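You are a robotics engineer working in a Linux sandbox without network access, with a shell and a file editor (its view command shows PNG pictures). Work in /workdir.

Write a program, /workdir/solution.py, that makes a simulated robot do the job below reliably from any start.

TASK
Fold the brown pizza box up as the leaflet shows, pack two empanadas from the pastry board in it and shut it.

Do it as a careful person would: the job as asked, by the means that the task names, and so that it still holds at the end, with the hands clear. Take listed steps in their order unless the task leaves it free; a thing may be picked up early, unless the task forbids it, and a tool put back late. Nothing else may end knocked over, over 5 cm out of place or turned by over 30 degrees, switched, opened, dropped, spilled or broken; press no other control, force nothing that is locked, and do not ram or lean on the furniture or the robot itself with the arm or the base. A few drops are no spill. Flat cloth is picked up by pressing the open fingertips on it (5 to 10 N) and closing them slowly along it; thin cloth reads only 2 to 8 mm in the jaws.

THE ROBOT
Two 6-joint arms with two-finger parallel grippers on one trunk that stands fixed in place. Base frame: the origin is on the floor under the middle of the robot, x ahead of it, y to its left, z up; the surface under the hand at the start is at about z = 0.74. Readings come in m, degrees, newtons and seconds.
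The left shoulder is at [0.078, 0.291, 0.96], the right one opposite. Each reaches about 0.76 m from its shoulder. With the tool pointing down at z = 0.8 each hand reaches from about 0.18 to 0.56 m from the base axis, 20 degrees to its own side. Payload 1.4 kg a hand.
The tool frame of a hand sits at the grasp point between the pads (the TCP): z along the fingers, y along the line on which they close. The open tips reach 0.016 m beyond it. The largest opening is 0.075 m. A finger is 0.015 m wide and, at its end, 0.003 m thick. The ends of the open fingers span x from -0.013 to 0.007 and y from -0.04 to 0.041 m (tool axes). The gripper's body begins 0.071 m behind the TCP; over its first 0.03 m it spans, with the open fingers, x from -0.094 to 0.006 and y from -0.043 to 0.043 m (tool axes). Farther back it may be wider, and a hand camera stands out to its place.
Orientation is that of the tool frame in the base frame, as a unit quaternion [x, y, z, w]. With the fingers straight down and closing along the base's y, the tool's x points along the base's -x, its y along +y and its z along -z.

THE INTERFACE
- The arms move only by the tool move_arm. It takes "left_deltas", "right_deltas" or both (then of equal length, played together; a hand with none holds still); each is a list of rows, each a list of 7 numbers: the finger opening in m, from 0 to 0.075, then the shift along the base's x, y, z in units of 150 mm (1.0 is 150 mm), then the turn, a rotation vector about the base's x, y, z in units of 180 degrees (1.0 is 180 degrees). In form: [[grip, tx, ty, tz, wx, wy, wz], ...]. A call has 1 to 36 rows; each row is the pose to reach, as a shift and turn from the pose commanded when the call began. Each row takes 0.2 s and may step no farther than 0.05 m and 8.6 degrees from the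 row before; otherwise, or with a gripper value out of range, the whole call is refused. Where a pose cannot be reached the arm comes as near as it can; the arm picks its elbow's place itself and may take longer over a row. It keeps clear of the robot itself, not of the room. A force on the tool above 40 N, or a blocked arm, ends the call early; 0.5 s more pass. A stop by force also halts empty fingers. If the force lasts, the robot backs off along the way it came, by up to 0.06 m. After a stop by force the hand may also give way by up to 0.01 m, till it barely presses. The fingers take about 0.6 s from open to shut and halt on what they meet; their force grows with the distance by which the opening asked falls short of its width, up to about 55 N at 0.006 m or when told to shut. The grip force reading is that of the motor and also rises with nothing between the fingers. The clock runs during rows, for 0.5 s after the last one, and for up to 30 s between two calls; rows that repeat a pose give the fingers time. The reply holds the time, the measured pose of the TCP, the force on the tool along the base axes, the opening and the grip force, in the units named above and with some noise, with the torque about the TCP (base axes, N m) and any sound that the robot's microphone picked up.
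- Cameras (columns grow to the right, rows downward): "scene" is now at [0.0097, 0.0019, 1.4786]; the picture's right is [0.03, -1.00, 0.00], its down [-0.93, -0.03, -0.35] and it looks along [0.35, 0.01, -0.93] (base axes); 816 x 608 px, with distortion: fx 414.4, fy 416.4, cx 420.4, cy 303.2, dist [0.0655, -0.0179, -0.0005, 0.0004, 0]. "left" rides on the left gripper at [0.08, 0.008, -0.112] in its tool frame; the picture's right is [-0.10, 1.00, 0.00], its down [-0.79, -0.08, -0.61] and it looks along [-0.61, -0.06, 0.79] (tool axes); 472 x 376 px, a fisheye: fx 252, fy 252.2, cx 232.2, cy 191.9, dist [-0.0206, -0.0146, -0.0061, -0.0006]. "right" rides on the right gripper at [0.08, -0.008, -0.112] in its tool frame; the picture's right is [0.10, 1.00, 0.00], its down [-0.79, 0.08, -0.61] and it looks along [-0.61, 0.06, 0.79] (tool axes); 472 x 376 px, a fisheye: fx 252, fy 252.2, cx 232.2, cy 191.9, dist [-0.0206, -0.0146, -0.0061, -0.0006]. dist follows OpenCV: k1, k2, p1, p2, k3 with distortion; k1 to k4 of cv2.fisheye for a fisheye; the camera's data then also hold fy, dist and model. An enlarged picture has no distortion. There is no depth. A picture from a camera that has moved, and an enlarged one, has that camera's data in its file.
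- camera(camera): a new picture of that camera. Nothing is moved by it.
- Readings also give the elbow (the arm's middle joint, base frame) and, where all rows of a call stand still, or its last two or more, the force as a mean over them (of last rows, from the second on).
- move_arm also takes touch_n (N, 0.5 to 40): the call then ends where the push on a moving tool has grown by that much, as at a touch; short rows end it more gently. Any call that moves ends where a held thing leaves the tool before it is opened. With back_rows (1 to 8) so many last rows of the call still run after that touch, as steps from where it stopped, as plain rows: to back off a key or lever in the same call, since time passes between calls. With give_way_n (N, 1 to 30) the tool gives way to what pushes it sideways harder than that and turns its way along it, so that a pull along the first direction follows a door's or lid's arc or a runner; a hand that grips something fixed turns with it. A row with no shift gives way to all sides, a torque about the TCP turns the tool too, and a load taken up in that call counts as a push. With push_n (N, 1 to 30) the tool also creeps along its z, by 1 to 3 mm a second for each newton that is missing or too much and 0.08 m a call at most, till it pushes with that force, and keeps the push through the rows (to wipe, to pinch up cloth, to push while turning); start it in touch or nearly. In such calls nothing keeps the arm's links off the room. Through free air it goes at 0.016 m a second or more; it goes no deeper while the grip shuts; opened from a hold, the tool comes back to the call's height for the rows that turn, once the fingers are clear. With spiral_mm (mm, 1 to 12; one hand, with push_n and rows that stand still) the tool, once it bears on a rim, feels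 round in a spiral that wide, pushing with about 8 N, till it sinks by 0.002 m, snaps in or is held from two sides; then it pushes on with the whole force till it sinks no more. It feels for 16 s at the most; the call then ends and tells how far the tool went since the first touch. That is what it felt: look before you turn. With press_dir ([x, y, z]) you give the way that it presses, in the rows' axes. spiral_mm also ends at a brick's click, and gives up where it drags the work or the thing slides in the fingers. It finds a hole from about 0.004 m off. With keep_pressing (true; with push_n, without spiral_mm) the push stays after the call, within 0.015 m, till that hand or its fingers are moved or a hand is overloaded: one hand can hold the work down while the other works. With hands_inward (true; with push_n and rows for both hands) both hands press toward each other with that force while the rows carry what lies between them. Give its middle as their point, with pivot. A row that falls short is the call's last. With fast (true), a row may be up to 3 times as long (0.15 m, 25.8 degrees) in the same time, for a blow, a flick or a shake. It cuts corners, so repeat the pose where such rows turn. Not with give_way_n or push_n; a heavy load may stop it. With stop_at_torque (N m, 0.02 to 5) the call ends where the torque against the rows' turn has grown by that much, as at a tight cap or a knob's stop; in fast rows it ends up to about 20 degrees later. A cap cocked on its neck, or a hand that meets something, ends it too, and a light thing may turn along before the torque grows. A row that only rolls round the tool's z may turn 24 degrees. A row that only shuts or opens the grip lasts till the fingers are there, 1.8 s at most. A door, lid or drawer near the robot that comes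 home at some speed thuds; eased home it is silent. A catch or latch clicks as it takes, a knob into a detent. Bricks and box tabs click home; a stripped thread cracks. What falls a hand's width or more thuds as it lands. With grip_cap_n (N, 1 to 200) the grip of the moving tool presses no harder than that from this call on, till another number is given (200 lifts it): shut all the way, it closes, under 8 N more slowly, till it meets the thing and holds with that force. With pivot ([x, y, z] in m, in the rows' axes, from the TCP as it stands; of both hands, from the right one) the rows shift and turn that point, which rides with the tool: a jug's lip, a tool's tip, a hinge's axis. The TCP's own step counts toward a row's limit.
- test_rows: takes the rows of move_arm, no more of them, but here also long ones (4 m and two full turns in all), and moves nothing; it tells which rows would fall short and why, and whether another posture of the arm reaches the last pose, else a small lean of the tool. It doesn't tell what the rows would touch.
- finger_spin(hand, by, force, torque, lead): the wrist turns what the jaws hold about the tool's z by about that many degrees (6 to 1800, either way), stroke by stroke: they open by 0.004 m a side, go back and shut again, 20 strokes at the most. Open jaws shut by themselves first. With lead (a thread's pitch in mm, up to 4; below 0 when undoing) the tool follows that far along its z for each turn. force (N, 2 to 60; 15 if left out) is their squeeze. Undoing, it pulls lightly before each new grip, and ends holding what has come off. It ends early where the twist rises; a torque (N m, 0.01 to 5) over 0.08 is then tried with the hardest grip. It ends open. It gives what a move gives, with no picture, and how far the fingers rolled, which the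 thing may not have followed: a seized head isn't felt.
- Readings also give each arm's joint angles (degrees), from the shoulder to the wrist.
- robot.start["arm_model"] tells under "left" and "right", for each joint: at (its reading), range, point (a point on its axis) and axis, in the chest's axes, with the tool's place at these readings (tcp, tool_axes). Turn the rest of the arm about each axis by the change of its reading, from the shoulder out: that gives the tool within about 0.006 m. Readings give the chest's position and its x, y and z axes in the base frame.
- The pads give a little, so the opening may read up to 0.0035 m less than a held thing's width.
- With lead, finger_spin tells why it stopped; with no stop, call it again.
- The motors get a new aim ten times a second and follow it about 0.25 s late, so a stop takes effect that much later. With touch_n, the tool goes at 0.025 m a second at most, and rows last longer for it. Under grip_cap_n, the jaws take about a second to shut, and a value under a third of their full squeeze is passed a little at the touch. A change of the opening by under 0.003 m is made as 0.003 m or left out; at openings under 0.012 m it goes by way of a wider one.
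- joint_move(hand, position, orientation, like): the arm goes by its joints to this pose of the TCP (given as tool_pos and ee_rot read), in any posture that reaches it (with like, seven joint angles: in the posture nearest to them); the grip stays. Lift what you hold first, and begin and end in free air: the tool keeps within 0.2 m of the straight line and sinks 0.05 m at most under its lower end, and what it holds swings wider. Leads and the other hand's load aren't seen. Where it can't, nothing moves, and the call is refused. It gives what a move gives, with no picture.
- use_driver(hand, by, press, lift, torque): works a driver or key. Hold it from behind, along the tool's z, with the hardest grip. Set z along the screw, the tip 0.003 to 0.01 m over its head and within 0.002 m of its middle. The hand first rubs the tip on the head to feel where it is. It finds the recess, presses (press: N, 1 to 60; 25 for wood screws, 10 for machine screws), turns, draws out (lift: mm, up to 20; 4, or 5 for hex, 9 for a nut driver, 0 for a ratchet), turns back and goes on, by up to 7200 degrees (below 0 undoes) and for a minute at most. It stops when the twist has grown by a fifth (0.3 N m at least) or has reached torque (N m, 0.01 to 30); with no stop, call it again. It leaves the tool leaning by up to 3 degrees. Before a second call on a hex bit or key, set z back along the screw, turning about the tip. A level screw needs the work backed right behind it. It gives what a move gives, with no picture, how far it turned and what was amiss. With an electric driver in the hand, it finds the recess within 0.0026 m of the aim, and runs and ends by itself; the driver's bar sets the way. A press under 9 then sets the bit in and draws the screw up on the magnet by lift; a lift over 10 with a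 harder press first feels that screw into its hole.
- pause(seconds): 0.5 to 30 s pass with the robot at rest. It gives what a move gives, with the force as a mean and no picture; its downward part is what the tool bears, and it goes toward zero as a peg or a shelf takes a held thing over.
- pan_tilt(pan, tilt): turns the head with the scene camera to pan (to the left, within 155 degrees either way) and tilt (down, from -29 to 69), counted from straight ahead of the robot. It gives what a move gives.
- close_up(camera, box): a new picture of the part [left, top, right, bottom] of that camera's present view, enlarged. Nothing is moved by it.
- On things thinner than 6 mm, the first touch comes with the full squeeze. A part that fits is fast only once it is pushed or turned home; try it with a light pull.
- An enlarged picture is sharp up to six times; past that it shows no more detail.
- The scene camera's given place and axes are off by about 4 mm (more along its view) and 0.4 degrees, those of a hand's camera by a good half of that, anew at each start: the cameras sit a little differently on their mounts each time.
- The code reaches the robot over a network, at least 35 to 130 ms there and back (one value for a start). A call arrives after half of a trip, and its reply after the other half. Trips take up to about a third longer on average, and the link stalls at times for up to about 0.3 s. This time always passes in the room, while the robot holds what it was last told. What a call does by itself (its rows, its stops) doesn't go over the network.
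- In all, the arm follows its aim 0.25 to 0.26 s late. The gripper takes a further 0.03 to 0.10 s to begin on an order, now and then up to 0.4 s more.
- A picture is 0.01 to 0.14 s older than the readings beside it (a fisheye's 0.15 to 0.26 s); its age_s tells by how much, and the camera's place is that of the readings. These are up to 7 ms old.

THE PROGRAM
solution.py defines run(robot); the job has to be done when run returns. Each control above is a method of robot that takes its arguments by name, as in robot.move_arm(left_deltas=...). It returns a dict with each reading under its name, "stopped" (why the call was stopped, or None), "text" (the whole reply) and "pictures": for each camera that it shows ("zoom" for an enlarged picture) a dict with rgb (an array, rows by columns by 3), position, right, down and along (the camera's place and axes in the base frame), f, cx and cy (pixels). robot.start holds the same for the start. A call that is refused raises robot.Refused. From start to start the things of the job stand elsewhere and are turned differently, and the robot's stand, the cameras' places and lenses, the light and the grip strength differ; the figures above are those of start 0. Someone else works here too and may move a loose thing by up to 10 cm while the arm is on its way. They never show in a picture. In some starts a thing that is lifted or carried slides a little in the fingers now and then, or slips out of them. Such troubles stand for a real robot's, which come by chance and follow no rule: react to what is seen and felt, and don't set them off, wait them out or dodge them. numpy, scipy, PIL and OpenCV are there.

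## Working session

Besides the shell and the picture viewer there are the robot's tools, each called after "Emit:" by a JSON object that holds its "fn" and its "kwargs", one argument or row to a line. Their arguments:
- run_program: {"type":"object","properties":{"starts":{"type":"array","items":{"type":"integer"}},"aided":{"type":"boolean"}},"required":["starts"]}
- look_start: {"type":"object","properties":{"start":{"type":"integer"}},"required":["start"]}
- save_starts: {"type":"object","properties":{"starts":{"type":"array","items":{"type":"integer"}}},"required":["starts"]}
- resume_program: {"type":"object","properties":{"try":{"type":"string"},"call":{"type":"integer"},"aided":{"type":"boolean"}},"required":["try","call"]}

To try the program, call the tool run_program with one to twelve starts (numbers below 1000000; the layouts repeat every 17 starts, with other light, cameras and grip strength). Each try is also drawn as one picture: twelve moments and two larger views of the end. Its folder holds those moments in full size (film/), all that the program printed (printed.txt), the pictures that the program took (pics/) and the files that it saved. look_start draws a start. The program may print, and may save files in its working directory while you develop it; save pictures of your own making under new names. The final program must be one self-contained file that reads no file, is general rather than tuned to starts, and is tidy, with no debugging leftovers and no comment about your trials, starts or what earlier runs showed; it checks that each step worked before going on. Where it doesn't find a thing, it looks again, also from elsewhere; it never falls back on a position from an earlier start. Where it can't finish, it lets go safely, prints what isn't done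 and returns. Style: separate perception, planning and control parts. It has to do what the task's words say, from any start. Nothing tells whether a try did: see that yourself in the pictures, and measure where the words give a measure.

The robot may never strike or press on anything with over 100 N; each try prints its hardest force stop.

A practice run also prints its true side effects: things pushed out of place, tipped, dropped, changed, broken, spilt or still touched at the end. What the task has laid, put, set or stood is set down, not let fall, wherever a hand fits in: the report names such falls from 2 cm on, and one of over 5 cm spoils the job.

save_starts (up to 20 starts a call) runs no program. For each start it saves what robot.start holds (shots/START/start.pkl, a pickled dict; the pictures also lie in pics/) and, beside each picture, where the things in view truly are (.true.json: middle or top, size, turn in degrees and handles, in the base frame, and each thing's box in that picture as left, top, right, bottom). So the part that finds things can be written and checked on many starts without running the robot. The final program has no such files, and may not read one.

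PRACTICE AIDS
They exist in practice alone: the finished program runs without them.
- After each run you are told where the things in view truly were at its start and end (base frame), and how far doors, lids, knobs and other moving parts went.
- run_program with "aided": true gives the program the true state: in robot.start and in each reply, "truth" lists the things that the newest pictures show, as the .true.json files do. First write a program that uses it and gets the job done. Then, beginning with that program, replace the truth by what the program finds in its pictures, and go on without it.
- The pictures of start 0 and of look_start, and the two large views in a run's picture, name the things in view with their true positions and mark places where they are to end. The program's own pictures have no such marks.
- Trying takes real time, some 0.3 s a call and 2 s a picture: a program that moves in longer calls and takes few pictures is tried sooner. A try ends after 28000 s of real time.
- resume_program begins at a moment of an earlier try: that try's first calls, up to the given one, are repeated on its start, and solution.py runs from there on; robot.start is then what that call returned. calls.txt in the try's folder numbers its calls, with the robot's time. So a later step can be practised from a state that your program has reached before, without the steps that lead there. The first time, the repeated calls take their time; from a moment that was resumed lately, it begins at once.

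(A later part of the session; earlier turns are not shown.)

```bash
cd /workdir; ls; ls dev; wc -l dev/*.py | tail -60; cat dev/p5.py; cat dev/e48.py
```

```text
dev
pics
runs
shots
solution.py
start0
an1.py
an2.py
an3.py
an4.py
an5.py
an6.py
an7.py
cal1.py
calib.pkl
clear.py
crop.py
dry.py
e1.py
e10.py
e11.py
e12.py
e13.py
e14.py
e15.py
e16.py
e17.py
e18.py
e19.py
e2.py
e20.py
e21.py
e22.py
e23.py
e24.py
e25.py
e26.py
e27.py
e28.py
e29.py
e3.py
e30.py
e31.py
e32.py
e33.py
e34.py
e35.py
e36.py
e37.py
e38.py
e39.py
e4.py
e40.py
e41.py
e42.py
e43.py
e44.py
e45.py
e46.py
e47.py
e48.py
e49.py
e5.py
e50.py
e6.py
e7.py
e8.py
e9.py
flat.py
geom.py
kin.py
lib0.py
lib1.py
mk.sh
p2.py
p3.py
p4.py
p5.py
plan.py
prim.py
prim_pinch.py
prim_two.py
reach1.py
rect.py
sheet.py
top.py
    17 dev/e17.py
    31 dev/e18.py
    11 dev/e19.py
    19 dev/e2.py
    19 dev/e20.py
     9 dev/e21.py
    12 dev/e22.py
    10 dev/e23.py
    16 dev/e24.py
    11 dev/e25.py
    11 dev/e26.py
     7 dev/e27.py
    20 dev/e28.py
    12 dev/e29.py
    15 dev/e3.py
    11 dev/e30.py
     5 dev/e31.py
     6 dev/e32.py
    14 dev/e33.py
    11 dev/e34.py
    12 dev/e35.py
     9 dev/e36.py
    20 dev/e37.py
    13 dev/e38.py
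    19 dev/e39.py
    20 dev/e4.py
    10 dev/e40.py
    11 dev/e41.py
    11 dev/e42.py
    18 dev/e43.py
     9 dev/e44.py
    12 dev/e45.py
    33 dev/e46.py
    14 dev/e47.py
    15 dev/e48.py
    12 dev/e49.py
    15 dev/e5.py
     2 dev/e50.py
    16 dev/e6.py
    12 dev/e7.py
    11 dev/e8.py
    25 dev/e9.py
    45 dev/flat.py
    20 dev/geom.py
    28 dev/kin.py
    88 dev/lib0.py
   204 dev/lib1.py
    37 dev/p2.py
    58 dev/p3.py
    41 dev/p4.py
    39 dev/p5.py
   121 dev/plan.py
    48 dev/prim.py
    60 dev/prim_pinch.py
    47 dev/prim_two.py
    31 dev/reach1.py
    23 dev/rect.py
    20 dev/sheet.py
    23 dev/top.py
  1908 total
class Shut:
    def __init__(s,b,kl,kr): s.b,s.kl,s.kr=b,kl,kr
    def left(s,tau,g=75,k=0,n=None,F=(0,0,0),back=0,up=0,u=55):
        cam,lu,lv=s.kl; R=s.b.aim(cam+(215-cam)*k,lu,lv); be=min(tau,90); f=side_of(s.b,R,(-1,0))
        P=chain(be,tau-be,143,-3)-26*np.array(cs(max(tau,90-lv)))
        return s.b.at((u,P[0]+back,P[1]+up),R,g*MM,f,n,F)
    def right(s,la,w=96,n=None,N=0,up=0,d=19,l=100):
        cam,lu,lv=s.kr; c,k=cs(w); v,z=chain(90,la,l,d*k)
        return s.b.at((-80.5-d*c,v,z+up),s.b.aim(cam,lu,lv),0.,0,n,(N,0,0))
    def front(s,u,v,z,n=None,F=0,t=45): return s.b.at((u,v,z),s.b.aim(180,-10,-t),0.,0,n,(0,F,0))
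    def go(s,tag,**w):
        b=s.b; b.move(**w); out=''
        for n in w:
            h=b.h[n]; p,R=h.pose(); r=tip(h.open,side_of(b,R,(-1,0))); P=b.loc(p+R@r); pg,Rg=h.goal(); out+=f" {n[0]}{P.round().astype(int)}e{(P-b.loc(pg+Rg@r)).round().astype(int)}F{b.B.T@h.force(r)}"
        bx=b.loc(np.array(b.tbox['centre'])); log(f"{b.n} {tag}{out} ="+' '.join(f'{now(b,k):.0f}' for k in ('back wall','lid','lid flap','left lid wing','right lid wing'))+f" bx{bx[0]:.0f},{bx[1]:.0f},{b.tbox['yaw']:.0f}")
def shut(b,t0=32):
    L=[(abs(lv-10)/20+(260-c)/10,k,[Shut(b,k,0).left(t0,back=20,up=40),Shut(b,k,0).left(90),Shut(b,k,0).left(120),Shut(b,k,0).left(120,42,1),Shut(b,k,0).left(158,42,1)]) for lv in (10,18,26) for c in (260,252,244) for k in [(c,4,lv)]]
    Rr=[(abs(lv)/20,k,[Shut(b,0,k).front(55,-81,36)]*2+[Shut(b,0,k).right(30,0,d=34,up=30),Shut(b,0,k).right(30),Shut(b,0,k).right(68)]) for lv in (-10,-20,-30) for k in [(270,-12,lv)]]
    s=Shut(b,*choose(b,('left',L),('right',Rr)))
    transit(b,'right',s.front(55,-105,85)); s.go('stop',right=[s.front(55,-98,38),s.front(55,-81,36)])
    transit(b,'left',s.left(t0,back=25,up=70)); s.go('behind',left=[s.left(t0,back=22)])
    s.go('up',left=[s.left(t,n=2,F=(0,-.8,0)) for t in (t0,45,58,70,80,90)])
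    s.go('over',left=[s.left(t,n=3,F=(0,-f,-z)) for t,f,z in ((100,1.4,.5),(110,1.2,1.4),(121,.6,2.4))]); b.save('over')
    s.go('leave',right=[s.front(55,-100,45),s.front(-60,-140,90,t=35)]); s.go('side',right=[b.at((-122,-70,125),b.aim(*s.kr)),s.right(31,0,d=40,up=10)])
    s.go('near',left=[s.left(121,48,0,4,(0,-.6,-2.4))],right=[s.right(31,35,4,d=24)])
    s.go('in',left=[s.left(121,g,k,3,(-N,-.6,-2.4)) for g,k,N in ((44,.4,1.2),(42,.75,2.5),(40,1,3.5))],right=[s.right(31,w,3,N) for w,N in ((55,1.2),(78,2.5),(96,3.5))]); b.save('in')
    for A in ((38,45),(52,60),(69,)): s.go(f'la{A[-1]}',left=[s.left(90+a,40,1,3,(-3.5,-1,-2)) for a in A],right=[s.right(a,96,3,3.5) for a in A])
    s.go('free',left=[s.left(159,40,1,2,(-1,-1,-2)),s.left(159,56,1,4,(0,-1,-2))],right=[s.right(69,90,2,1),s.right(69,30,4,up=20)]); b.save('free'); park(b,'right')
    s.go('let',left=[s.left(159,56,1,3,up=2),s.left(155,56,1,3,up=10),s.left(150,56,1,4,up=60)]); sync(b,P=(0,0,40)); b.save('ajar')
def home(b):
    s=Lid(b,b.aim(180)); f=Front(b,b.aim(180,-10,0))
    transit(b,'left',s.over(45)); s.go('land',[s.over(a,T,1*0,3) for a,T in ((30,0),(20,1.5),(14,2.5))])
    transit(b,'right',f.at(-125,75,0,0,t=45)); f.go('near',[f.at(-85,55,0,0,t=45)],0); b.settle('right',n=1)
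    for v,F in ((-70,1.5),(-66,3),(-64,4)):
        f.go('nudge',[f.at(v,55,0,0,4,(F,0),t=45)],0); s.go('lid',[s.over(11,2.5,pull=-F*.3,n=3)])
        if now(b,'lid')>78: break
    s.go('al8',[s.over(7,3,n=3)]); f.go('away',[f.at(-100,60,0,0,t=45),f.at(-150,80,0,0,t=35)],0)
    for a,N in ((3,2.5),(1,3),(0,5)): s.go(f'al{a}',[s.over(a,N,-1,n=4)])
    s.go('off',[s.over(0,0,n=3),s.over(4,0,n=3),s.over(14,0,n=3),s.over(40,0,n=3)]); b.call('pause',seconds=15); sync(b,P=(0,0,40))
def run(robot):
    b=Bot.load(robot,'/workdir/runs/056_start16/ck_wings.pkl')
    for c,n,L,cam,nm in (((-77.3,200),(-1,0),34.7,90,'left lid wing'),((77.3,200),(1,0),34.7,90,'right lid wing'),((0,262.5),(0,1),33.8,180,'lid flap')):
        for i in range(5):
            sync(b,P=(0,200,0)); res=now(b,nm); f=Flap(b,'left',c,n,L,b.aim(cam,0,0)); f.part=nm
            if res>(85 if 'flap' in nm else 39): break
            if res<9: f.first(tmax=26)
            else: f.curl(res,176 if 'flap' in nm else 100)
            if 'DRY' in globals(): break
    b.save('wings'); raise_lid(b); b.save('raised'); tow(b,0.385,0.08,5)
    b.look('scene'); b.zoom([0.37,-0.16,0.76],60)
    es=sorted([t for t in b.last['truth'] if t['name']=='empanada'],key=lambda t:-t['centre'][1])
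    for e,u in zip(es,(32,-32)):
        pick(b,e,'right',rot('z',e['yaw']%180)@rot('y',-24)@DOWN); place(b,'right',(u,3),b.aim(270,0,-24))
    park(b,'right'); sync(b,P=(0,60,60)); b.save('packed'); shut(b); home(b)
```

```bash
cd /workdir; cat dev/mk.sh
```

```text
#!/bin/bash
cd /workdir; cat dev/lib1.py dev/clear.py dev/flat.py dev/cal1.py dev/prim.py "$@" > solution.py
```

```bash
cd /workdir; ls -lt dev | head -12; ls -lt runs | head -6; cat dev/e49.py; echo ------; cat dev/e50.py; echo -----; tail -20 solution.py
```

```text
total 34532
-rw-r--r-- 1 agent agent      989 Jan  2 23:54 e48.py
-rw-r--r-- 1 agent agent     3648 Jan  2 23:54 p5.py
-rw-r--r-- 1 agent agent     3911 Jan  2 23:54 p4.py
-rw-r--r-- 1 agent agent     4960 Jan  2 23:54 p3.py
-rw-r--r-- 1 agent agent       89 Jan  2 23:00 e50.py
-rw-r--r-- 1 agent agent     8549 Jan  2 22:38 plan.py
-rw-r--r-- 1 agent agent      824 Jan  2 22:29 e49.py
-rw-r--r-- 1 agent agent      908 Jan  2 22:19 e47.py
-rw-r--r-- 1 agent agent     2722 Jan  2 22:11 e46.py
-rw-r--r-- 1 agent agent     1171 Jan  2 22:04 e45.py
-rw-r--r-- 1 agent agent     3329 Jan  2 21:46 prim.py
total 268
drwxr-xr-x 4 agent agent 4096 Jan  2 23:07 066_start16
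drwxr-xr-x 4 agent agent 4096 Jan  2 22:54 065_start16
drwxr-xr-x 3 agent agent 4096 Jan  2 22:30 064_start16
drwxr-xr-x 4 agent agent 4096 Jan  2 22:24 063_start16
drwxr-xr-x 4 agent agent 4096 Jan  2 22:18 062_start16
import re
def run(robot):
    b=Bot.load(robot,'/workdir/runs/009_start16/ck_cal.pkl')
    for name,y,cam,lean in (('right',0.0,180,0),('right',-0.1,180,0),('right',0.0,270,12),('right',0.1,270,12),('left',0.1,90,12),('right',0.0,270,25)):
        h=b.h[name]; R=rot('y',-lean)@rot('z',cam-180)@DOWN; out=''
        for z in (0.745,0.77,0.80,0.83,0.86,0.89,0.92):
            rows=[[0.]+((np.array([x,y,z])-R@tip()-h.cp)/0.15).tolist()+(rvec(R@h.cR.T)/np.pi).tolist() for x in np.arange(0.33,0.05,-0.01)]
            t=robot.test_rows(**{name+'_deltas':rows})['text']
            if z==0.80 and y==0: log(t[:600])
            m=re.search(r'row (\d+)',t); k=int(m.group(1)) if m else 99
            out+=f' {z}:{0.33-0.01*(k-2):.2f}'+('B' if 'body' in t[:300] or 'itself' in t[:300] else '')
        log(name,y,cam,lean,out)
------
def run(robot):
    b=Bot.load(robot,'/workdir/runs/065_start16/ck_packed.pkl'); shut(b)
-----
        f.go('nudge',[f.at(v,55,0,0,4,(F,0),t=45)],0); s.go('lid',[s.over(11,2.5,pull=-F*.3,n=3)])
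        if now(b,'lid')>78: break
    s.go('al8',[s.over(7,3,n=3)]); f.go('away',[f.at(-100,60,0,0,t=45),f.at(-150,80,0,0,t=35)],0)
    for a,N in ((3,2.5),(1,3),(0,5)): s.go(f'al{a}',[s.over(a,N,-1,n=4)])
    s.go('off',[s.over(0,0,n=3),s.over(4,0,n=3),s.over(14,0,n=3),s.over(40,0,n=3)]); b.call('pause',seconds=15); sync(b,P=(0,0,40))
def run(robot):
    b=Bot.load(robot,'/workdir/runs/056_start16/ck_wings.pkl')
    for c,n,L,cam,nm in (((-77.3,200),(-1,0),34.7,90,'left lid wing'),((77.3,200),(1,0),34.7,90,'right lid wing'),((0,262.5),(0,1),33.8,180,'lid flap')):
        for i in range(5):
            sync(b,P=(0,200,0)); res=now(b,nm); f=Flap(b,'left',c,n,L,b.aim(cam,0,0)); f.part=nm
            if res>(85 if 'flap' in nm else 39): break
            if res<9: f.first(tmax=26)
            else: f.curl(res,176 if 'flap' in nm else 100)
            if 'DRY' in globals(): break
    b.save('wings'); raise_lid(b); b.save('raised'); tow(b,0.385,0.08,5)
    b.look('scene'); b.zoom([0.37,-0.16,0.76],60)
    es=sorted([t for t in b.last['truth'] if t['name']=='empanada'],key=lambda t:-t['centre'][1])
    for e,u in zip(es,(32,-32)):
        pick(b,e,'right',rot('z',e['yaw']%180)@rot('y',-24)@DOWN); place(b,'right',(u,3),b.aim(270,0,-24))
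    park(b,'right'); sync(b,P=(0,60,60)); b.save('packed'); shut(b); home(b)
```

```bash
cd /workdir; cat dev/lib1.py dev/clear.py
```

```text
import numpy as np, pickle, cv2, time
from scipy.spatial.transform import Rotation as Rot
from scipy.optimize import least_squares
np.set_printoptions(precision=1, suppress=True, linewidth=170)
_LOG = []
def log(*a):
    with open('log.txt', 'a') as f: print(*a, file=f)
DOWN = np.diag([-1., 1., -1.]); MM = 1e-3; TABLE = 0.740; CARD = 0.003
J6 = [0, 1, 3, 4, 5, 6]
def rodr(a, t):
    K = np.array([[0, -a[2], a[1]], [a[2], 0, -a[0]], [-a[1], a[0], 0]]); return np.eye(3)+np.sin(t)*K+(1-np.cos(t))*(K@K)
def rot(axis, deg):
    a = np.asarray({'x': (1, 0, 0), 'y': (0, 1, 0), 'z': (0, 0, 1)}[axis] if isinstance(axis, str) else axis, float)
    return rodr(a/np.linalg.norm(a), np.radians(deg))
def rvec(R): return Rot.from_matrix(R).as_rotvec()
def rexp(v):
    n = np.linalg.norm(v); return np.eye(3) if n < 1e-12 else rodr(v/n, n)
def project(c, P):
    d = np.asarray(P)-np.asarray(c['position']); x = d@np.asarray(c['right']); y = d@np.asarray(c['down']); z = d@np.asarray(c['along'])
    m = c.get('model')
    if m == 'fisheye':
        r = np.hypot(x, y)+1e-12; t = np.minimum(np.arctan2(r, z), 1.35); k = c['dist']; td = t*(1+k[0]*t**2+k[1]*t**4+k[2]*t**6+k[3]*t**8); a, b = x/r*td, y/r*td
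    else:
        a, b = x/z, y/z
        if m == 'radial':
            k = c['dist']; r2 = a*a+b*b; f = 1+k[0]*r2+k[1]*r2**2+k[4]*r2**3
            a, b = a*f+2*k[2]*a*b+k[3]*(r2+2*a*a), b*f+k[2]*(r2+2*b*b)+2*k[3]*a*b
    return c['cx']+c['f']*a, c['cy']+c.get('fy', c['f'])*b
class Kin:
    def __init__(s, start, name):
        m = start['arm_model'][name]; o = np.array(start['chest position']); A = np.array(start['chest axes']).T
        s.at = np.radians(np.array(m['at'])[J6]); s.lim = np.radians(np.array(m['range'])[J6])
        s.pt = np.array(m['point'])[J6]@A.T+o; ax = np.array(m['axis'])[J6]@A.T; s.ax = ax/np.linalg.norm(ax, axis=1)[:, None]
        s.p0 = A@np.array(m['tcp'])+o; s.R0 = Rot.from_matrix(A@np.array(m['tool_axes']).T).as_matrix()
    def fk(s, q, full=False):
        R = np.eye(3); t = np.zeros(3); P = []; A = []
        for i in range(6):
            P.append(R@s.pt[i]+t); A.append(R@s.ax[i])
            Q = rodr(s.ax[i], q[i]-s.at[i]); t = t+R@(s.pt[i]-Q@s.pt[i]); R = R@Q
        p = R@s.p0+t; R = R@s.R0
        if not full: return p, R
        P = np.array(P); A = np.array(A)
        return p, R, np.vstack([np.cross(A, p-P).T, A.T]), P
    def ik(s, p, R, q=None, lim=None):
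        q = (s.at if q is None else q).copy(); lim = s.lim if lim is None else lim
        for it in range(80):
            p1, R1, J, _ = s.fk(q, True); e = np.r_[p-p1, 0.2*rvec(R@R1.T)]; J[3:] *= 0.2
            if np.linalg.norm(e) < 3e-5: return q, True
            d = np.linalg.solve(J.T@J+2e-5*np.eye(6), J.T@e); d *= min(1, 0.3/np.abs(d).max())
            q1 = np.clip(q+d, lim[:, 0], lim[:, 1])
            if np.abs(q1-q).max() < 1e-5: break
            q = q1
        return q, False
LAG = np.radians([.42, .9, 1.0, .9, .95, .95]); SAG = np.radians([0, .1, .15, .1, 0, 0]); PLAY = np.radians([.2, .05, .05, .25, .25, .7])
STIFF = np.array([80, 80, 80, 10, 10, 10.])
class Unreachable(Exception): pass
class Arm:
    W = np.zeros(6); ff = np.zeros(6)
    def __init__(s, name, r):
        s.name = name; s.kin = Kin(r, name); s.off = np.zeros(6); s.mount = np.zeros(3); s.side = np.zeros(6); s.read(r)
        s.cp, s.cR, s.g = s.p.copy(), s.R.copy(), min(0.075, s.open); s.qd = s.q.copy(); s.obs = []; s.extra = np.zeros((2, 6))
    def read(s, r):
        n = s.name
        s.p = np.array(r[n+'_tool_pos']); s.R = Rot.from_quat(r[n+'_ee_rot']).as_matrix()
        s.tq = np.array(r[n+'_wrist_torque']); s.f = np.array(r.get(n+'_mean force', r[n+'_contact_force'])); s.open = r[n+'_opening']; s.gf = r[n+'_grip_force']
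        s.q = s.kin.ik(s.p, s.R, np.radians(np.array(r[n+'_joint angles'])[J6]), s.kin.lim+[-.2, .2])[0]
    def link(s): return s.q+s.off-PLAY*s.side
    def pose(s): return s.kin.fk(s.link())
    def force(s, r):
        p, R, J, _ = s.kin.fk(s.link(), True); Jt = J[:3]+np.cross(J[3:].T, R@r).T
        return np.linalg.lstsq(Jt.T/STIFF[:, None], s.qd+s.ff-s.link(), rcond=None)[0]
    def goal(s): return s.kin.fk(s.qd)
    def solve(s, p, R, q):
        q, ok = s.kin.ik(p, R, q, s.kin.lim+s.off[:, None]+np.radians([2.5, -2.5]))
        if not ok: raise Unreachable(f'{s.name} {p*1000} {np.degrees(q)}')
        return q
    def path(s, wps, v, w):
        out = []; (p, R), g, q, W = s.goal(), s.g, s.qd, s.W
        for i, wp in enumerate(wps):
            wp = list(wp)+[None]*(5-len(wp)); W1 = wp[4] if wp[4] is not None else W if wp[0] is None else np.zeros(6)
            p1 = p if wp[0] is None else np.asarray(wp[0], float); R1 = R if wp[1] is None else wp[1]; g1 = g if wp[2] is None else wp[2]
            rv = rvec(R1@R.T)
            n = wp[3] or max(1, int(np.ceil(max(np.linalg.norm(p1-p)/(v*0.2), np.degrees(np.linalg.norm(rv))/(w*0.2))-1e-6)))
            ts = np.arange(1, n+1)/n
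            if i == len(wps)-1 and not wp[3] and max(np.linalg.norm(p1-p)/0.008, np.linalg.norm(rv)/0.03) > n: ts = np.r_[ts[:-1], 1-np.array([.45, .12, 0])/n]
            for t in ts:
                q = s.solve(p+(p1-p)*t, rexp(rv*t)@R, q); out.append((q, g+(g1-g)*t if g1 > -0.5 and g > -0.5 else g1, W+(W1-W)*t))
            p, R, g, W = p1, R1, g1, W1
        return out
    def commands(s, path):
        out = []
        for q, g, W in path:
            ff = s.kin.fk(q, True)[2].T@W/STIFF
            s.side = np.clip(s.side+(q-s.qd)/np.radians(0.05), -1, 1); s.qd = q; s.g = g; s.W = W; s.ff = ff
            s.qc = q+ff-s.off+(s.lag(q)+PLAY)*s.side-SAG
            out.append((*s.kin.fk(s.qc), float(np.clip(g, 0, 0.075))))
        return out
    def load(s, q):
        p, R, J, P = s.kin.fk(q, True)
        pts = np.array([(P[1]+P[2])/2, P[2], (P[2]+P[3])/2, P[3], P[4], p+R@[-0.04, 0, -0.11]]); m = np.array([1.0, 0.5, 0.6, 0.4, 0.4, 0.9]); first = np.array([1, 1, 2, 2, 3, 5])
        return np.array([9.8*(m*(first >= i))@(np.cross(pts-P[i], [0, 0, -1.])@J[3:, i]) for i in range(6)])
    def lag(s, q):
        ex = np.where(s.side > 0, s.extra[0], s.extra[1])
        return np.radians([.42, 0, 0, .6, .9, .95]+np.array([0, .17, .19, .5, .5, 0])*np.abs(s.load(q)))+ex
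    def rows(s, cmds):
        rows = [[g]+((p-s.cp)/0.15).tolist()+(rvec(R@s.cR.T)/np.pi).tolist() for p, R, g in cmds]
        s.cp, s.cR = cmds[-1][:2]
        return rows
class Bot:
    def __init__(s, robot):
        s.r = robot; s.h = {n: Arm(n, robot.start) for n in ('left', 'right')}; s.n = 0; s.last = robot.start
        s.scene = {k: v for k, v in robot.start['pictures']['scene'].items() if k != 'rgb'}
    def __getstate__(s): return {k: v for k, v in s.__dict__.items() if k not in ('r', 'last')}
    def call(s, name, **k):
        k.pop('_', None)
        r = getattr(s.r, name)(**k); s.n += 1; s.last = r
        if 'left_tool_pos' in r:
            for h in s.h.values(): h.read(r)
        for t in r.get('truth', []):
            if t['name'] == 'brown pizza box': s.tbox = t
        return r
    def move(s, left=None, right=None, v=0.15, w=25, **opt):
        ps = {n: s.h[n].path(x, v, w) for n, x in (('left', left), ('right', right)) if x is not None}
        r = s.play(ps, **opt); s.save(str(s.n), False); return r
    def play(s, ps, **opt):
        N = max(len(x) for x in ps.values())
        for x in ps.values(): x += [x[-1]]*(N-len(x))
        if 'DRY' in globals():
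            cl = min((clearance(*[arm_points(h.kin, *(ps[n][i][:2] if n in ps else (h.qd, h.g))) for n, h in s.h.items()]), i) for i in range(N))
            if cl[0] < 0.02: print('call', s.n+1, 'clear %.0f row %d/%d' % (cl[0]*1000, cl[1], N))
        raw = {n: [(s.h[n].cp, s.h[n].cR, s.h[n].g)]+s.h[n].commands(x) for n, x in ps.items()}; cs = {n: [] for n in ps}
        for i in range(N):
            m = max(int(max(np.linalg.norm(x[i+1][0]-x[i][0])/0.048, np.degrees(np.linalg.norm(rvec(x[i+1][1]@x[i][1].T)))/8.3))+1 for x in raw.values())
            for n, x in raw.items():
                (p0, R0, g0), (p1, R1, g1) = x[i], x[i+1]
                cs[n] += [(p0+(p1-p0)*k/m, rexp(rvec(R1@R0.T)*k/m)@R0, g1) for k in range(1, m+1)]
        for a in range(0, len(cs[n]), 36):
            r = s.call('move_arm', **{n+'_deltas': s.h[n].rows(x[a:a+36]) for n, x in cs.items()}, **opt)
            if r['stopped'] or 'short' in r['text']:
                log('STOP', r['stopped'], [l for l in r['text'].split('\n') if 'short' in l])
                if 'held thing' not in (r['stopped'] or ''): raise RuntimeError('stop')
                keep = {n: (h.qd, h.g, h.W) for n, h in s.h.items() if n not in ps and np.any(h.W)}
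                s.resync()
                if keep: s.play({n: [x]*3 for n, x in keep.items()})
                return r
        for n in ps:
            h = s.h[n]
            with open('k.txt', 'a') as f: print(*np.r_[h.q-h.qc, h.kin.fk(h.q, True)[2].T@np.r_[h.f, h.tq]].round(4), file=f)
        for l in r['text'].split('\n'):
            if l.split(':')[0].split('_')[0].split(' ')[0] not in ('clock', 'left', 'right', 'chest', 'head', 'stops'): log('TEXT', l)
        return r
    def resync(s):
        for h in s.h.values(): h.cp, h.cR = h.p.copy(), h.R.copy(); h.qd = h.link(); h.W = np.zeros(6); h.ff = np.zeros(6)
    def settle(s, name, tol=1.2, n=3):
        h = s.h[name]
        for it in range(n):
            e = h.qd-h.link(); (p, R), (pg, Rg) = h.pose(), h.goal()
            if it == 0:
                with open('fr.txt', 'a') as f: print(name, *np.r_[h.load(h.qd), h.side, np.degrees(h.lag(h.qd)+e*h.side)].round(3), file=f)
            if np.linalg.norm(p-pg) < tol*MM and np.linalg.norm(rvec(R@Rg.T)) < 0.012: break
            for j in range(6):
                if abs(e[j]) < np.radians([.08, .08, .1, .15, .15, .3][j]): continue
                if abs(h.side[j]) == 1: h.extra[int(h.side[j] < 0), j] = np.clip(h.extra[int(h.side[j] < 0), j]+0.8*e[j]*h.side[j], -0.012, 0.02)
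                if e[j]*h.side[j] > 0 or abs(e[j]) > np.radians([.15, .15, .2, .3, .3, .6][j]): h.side[j] = np.sign(e[j])
            s.play({name: [(h.qd, h.g, h.W)]*2})
    def zoom(s, P, half=70):
        u, v = project(s.scene, np.asarray(P, float)); hx, hy = half, half*608/816
        u = np.clip(u, hx, 816-hx); v = np.clip(v, hy, 608-hy)
        return s.call('close_up', camera='scene', box=[int(u-hx), int(v-hy), int(u+hx), int(v+hy)])['pictures']['zoom']
    def hzoom(s, name, P, half=45):
        h = s.h[name]; p, R = h.pose(); sg = 1 if name == 'left' else -1
        A = np.array([[-0.10*sg, 1, 0], [-0.79, -0.08*sg, -0.61], [-0.61, -0.06*sg, 0.79]])@R.T
        c = dict(position=p+R@[0.08, 0.008*sg, -0.112], right=A[0], down=A[1], along=A[2], model='fisheye', f=252, cx=232, cy=190, dist=[-.0206, -.0146, -.0061, 0])
        u, v = project(c, np.asarray(P, float)); hx, hy = half, half*376/472
        u = np.clip(u, hx, 472-hx); v = np.clip(v, hy, 376-hy)
        return s.call('close_up', camera=name, box=[int(u-hx), int(v-hy), int(u+hx), int(v+hy)])['pictures']['zoom']
    def look(s, cam):
        pic = s.call('camera', camera=cam)['pictures'][cam]
        if cam == 'scene': s.scene = {k: v for k, v in pic.items() if k != 'rgb'}
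        return pic
    def angles(s):
        t = {x['name'].replace('brown pizza box', 'B').strip(): x for x in s.last.get('truth', [])}
        return ' '.join(f"{''.join(w[0] for w in k[2:].split()).upper() if ' ' in k[2:] else k[2:]}={x['now']:.1f}" for k, x in sorted(t.items()) if 'now' in x and k[0] == 'B' and abs(x['now']) > 0.45) + (f" |{np.round(s.loc(np.array(t["B"]["centre"]))).astype(int)}{t["B"]["yaw"]:.0f},{t["B"]["tilt"]}" if 'B' in t else '')
    # box frame helpers (mm, z above the table)
    def W(s, u, v, z): return s.c+s.B@np.array([u, v, z])*MM
    def loc(s, P): return s.B.T@(P-s.c)/MM
    def aim(s, cam, lu=0, lv=0):
        t = np.hypot(lu, lv); return s.B@(rot((-lv, lu, 0), t) if t else np.eye(3))@rot('z', cam-180)@DOWN
    def at(s, uvz, R, g=0., finger=0, n=None, F=(0, 0, 0), cmd=None):
        F = s.B@np.asarray(F, float); r = R@tip(g, finger)
        return (s.W(*uvz)-r, R, g if cmd is None else cmd, n, np.r_[F, np.cross(r, F)])
    def rep(s, tag, name, finger=0):
        h = s.h[name]; p, R = h.pose(); pg, Rg = h.goal()
        log(f"{s.n} {tag} {name[0]} tip{s.loc(p+R@tip(h.open if finger else 0, finger))} goal{s.loc(pg+Rg@tip(h.g if h.g >= 0 else h.open, finger)).round().astype(int)} F{s.B.T@h.force(tip(h.open, finger))} o{h.open*1000:.0f}/{h.gf:.0f} {s.angles()}")
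    def save(s, tag, say=True):
        pickle.dump(s, open(f'ck_{tag}.pkl', 'wb')) if False else pickle.dump(dict(bot={k: v for k, v in s.__getstate__().items() if k != 'h'}, h={n: {k: (v if k != 'kin' else v.__dict__) for k, v in h.__dict__.items()} for n, h in s.h.items()}), open(f'ck_{tag}.pkl', 'wb'))
        if say: log('CHECKPOINT', tag, 'call', s.n)
    @staticmethod
    def load(robot, path):
        d = pickle.load(open(path, 'rb')); s = Bot.__new__(Bot); s.__dict__.update(d['bot']); s.r = robot; s.last = robot.start; s.h = {}
        for n, x in d['h'].items():
            h = s.h[n] = Arm.__new__(Arm); h.__dict__.update(x); h.kin = Kin.__new__(Kin); h.kin.__dict__.update(x['kin'])
        return s
def tip(g=0., finger=0): return np.array([0.0035, finger*g/2, 0.016])
from scipy.spatial import cKDTree
def _box(x,y,z,d=12):
    ax=[np.linspace(a,b,max(2,int(np.ceil((b-a)/d))+1)) for a,b in (x,y,z)]; G=np.stack(np.meshgrid(*ax,indexing='ij'),-1); m=np.ones(G.shape[:3],bool); m[1:-1,1:-1,1:-1]=False
    return G[m]
def _tube(x,r,z0,z1): return np.array([(x+r*np.cos(a),r*np.sin(a),z) for a in np.arange(0,6.28,0.35) for z in np.arange(z0,z1+1,12)])
BODY=np.vstack([_box((-94,6),(-43,43),(-101,-71)),_tube(-44,42,-190,-105),_box((55,103),(-28,28),(-140,-98)),_box((0,55),(-20,20),(-140,-115))])*MM
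FINGER=np.array([(x,th,z) for z,x0,t in ((16,1,2),(4,-7,3.5),(-8,-16,5),(-20,-27,8),(-32,-40,13),(-44,-55,18),(-56,-72,22)) for x in np.linspace(x0,6,2+int((6-x0)/14)) for th in (0,t)])*MM
def hand_points(p,R,g):
    f=FINGER+[0,g/2,0]; return np.vstack([BODY,f,f*[1,-1,1]])@R.T+p
def arm_points(kin,q,g):
    p,R,_,P=kin.fk(q,True); w=p+R@[-0.044,0,-0.19]; t=np.linspace(0,1,9)[:,None]
    return hand_points(p,R,g),np.vstack([P[1]+(P[2]-P[1])*t,P[2]+(P[3]-P[2])*t,P[3]+(w-P[3])*t[::2]])
def clearance(a,b,r=0.04):
    ta,tb=cKDTree(a[0]),cKDTree(b[0])
    return min(ta.query(b[0],distance_upper_bound=0.15)[0].min(),ta.query(b[1])[0].min()-r,tb.query(a[1])[0].min()-r,cKDTree(a[1]).query(b[1])[0].min()-2*r)
```

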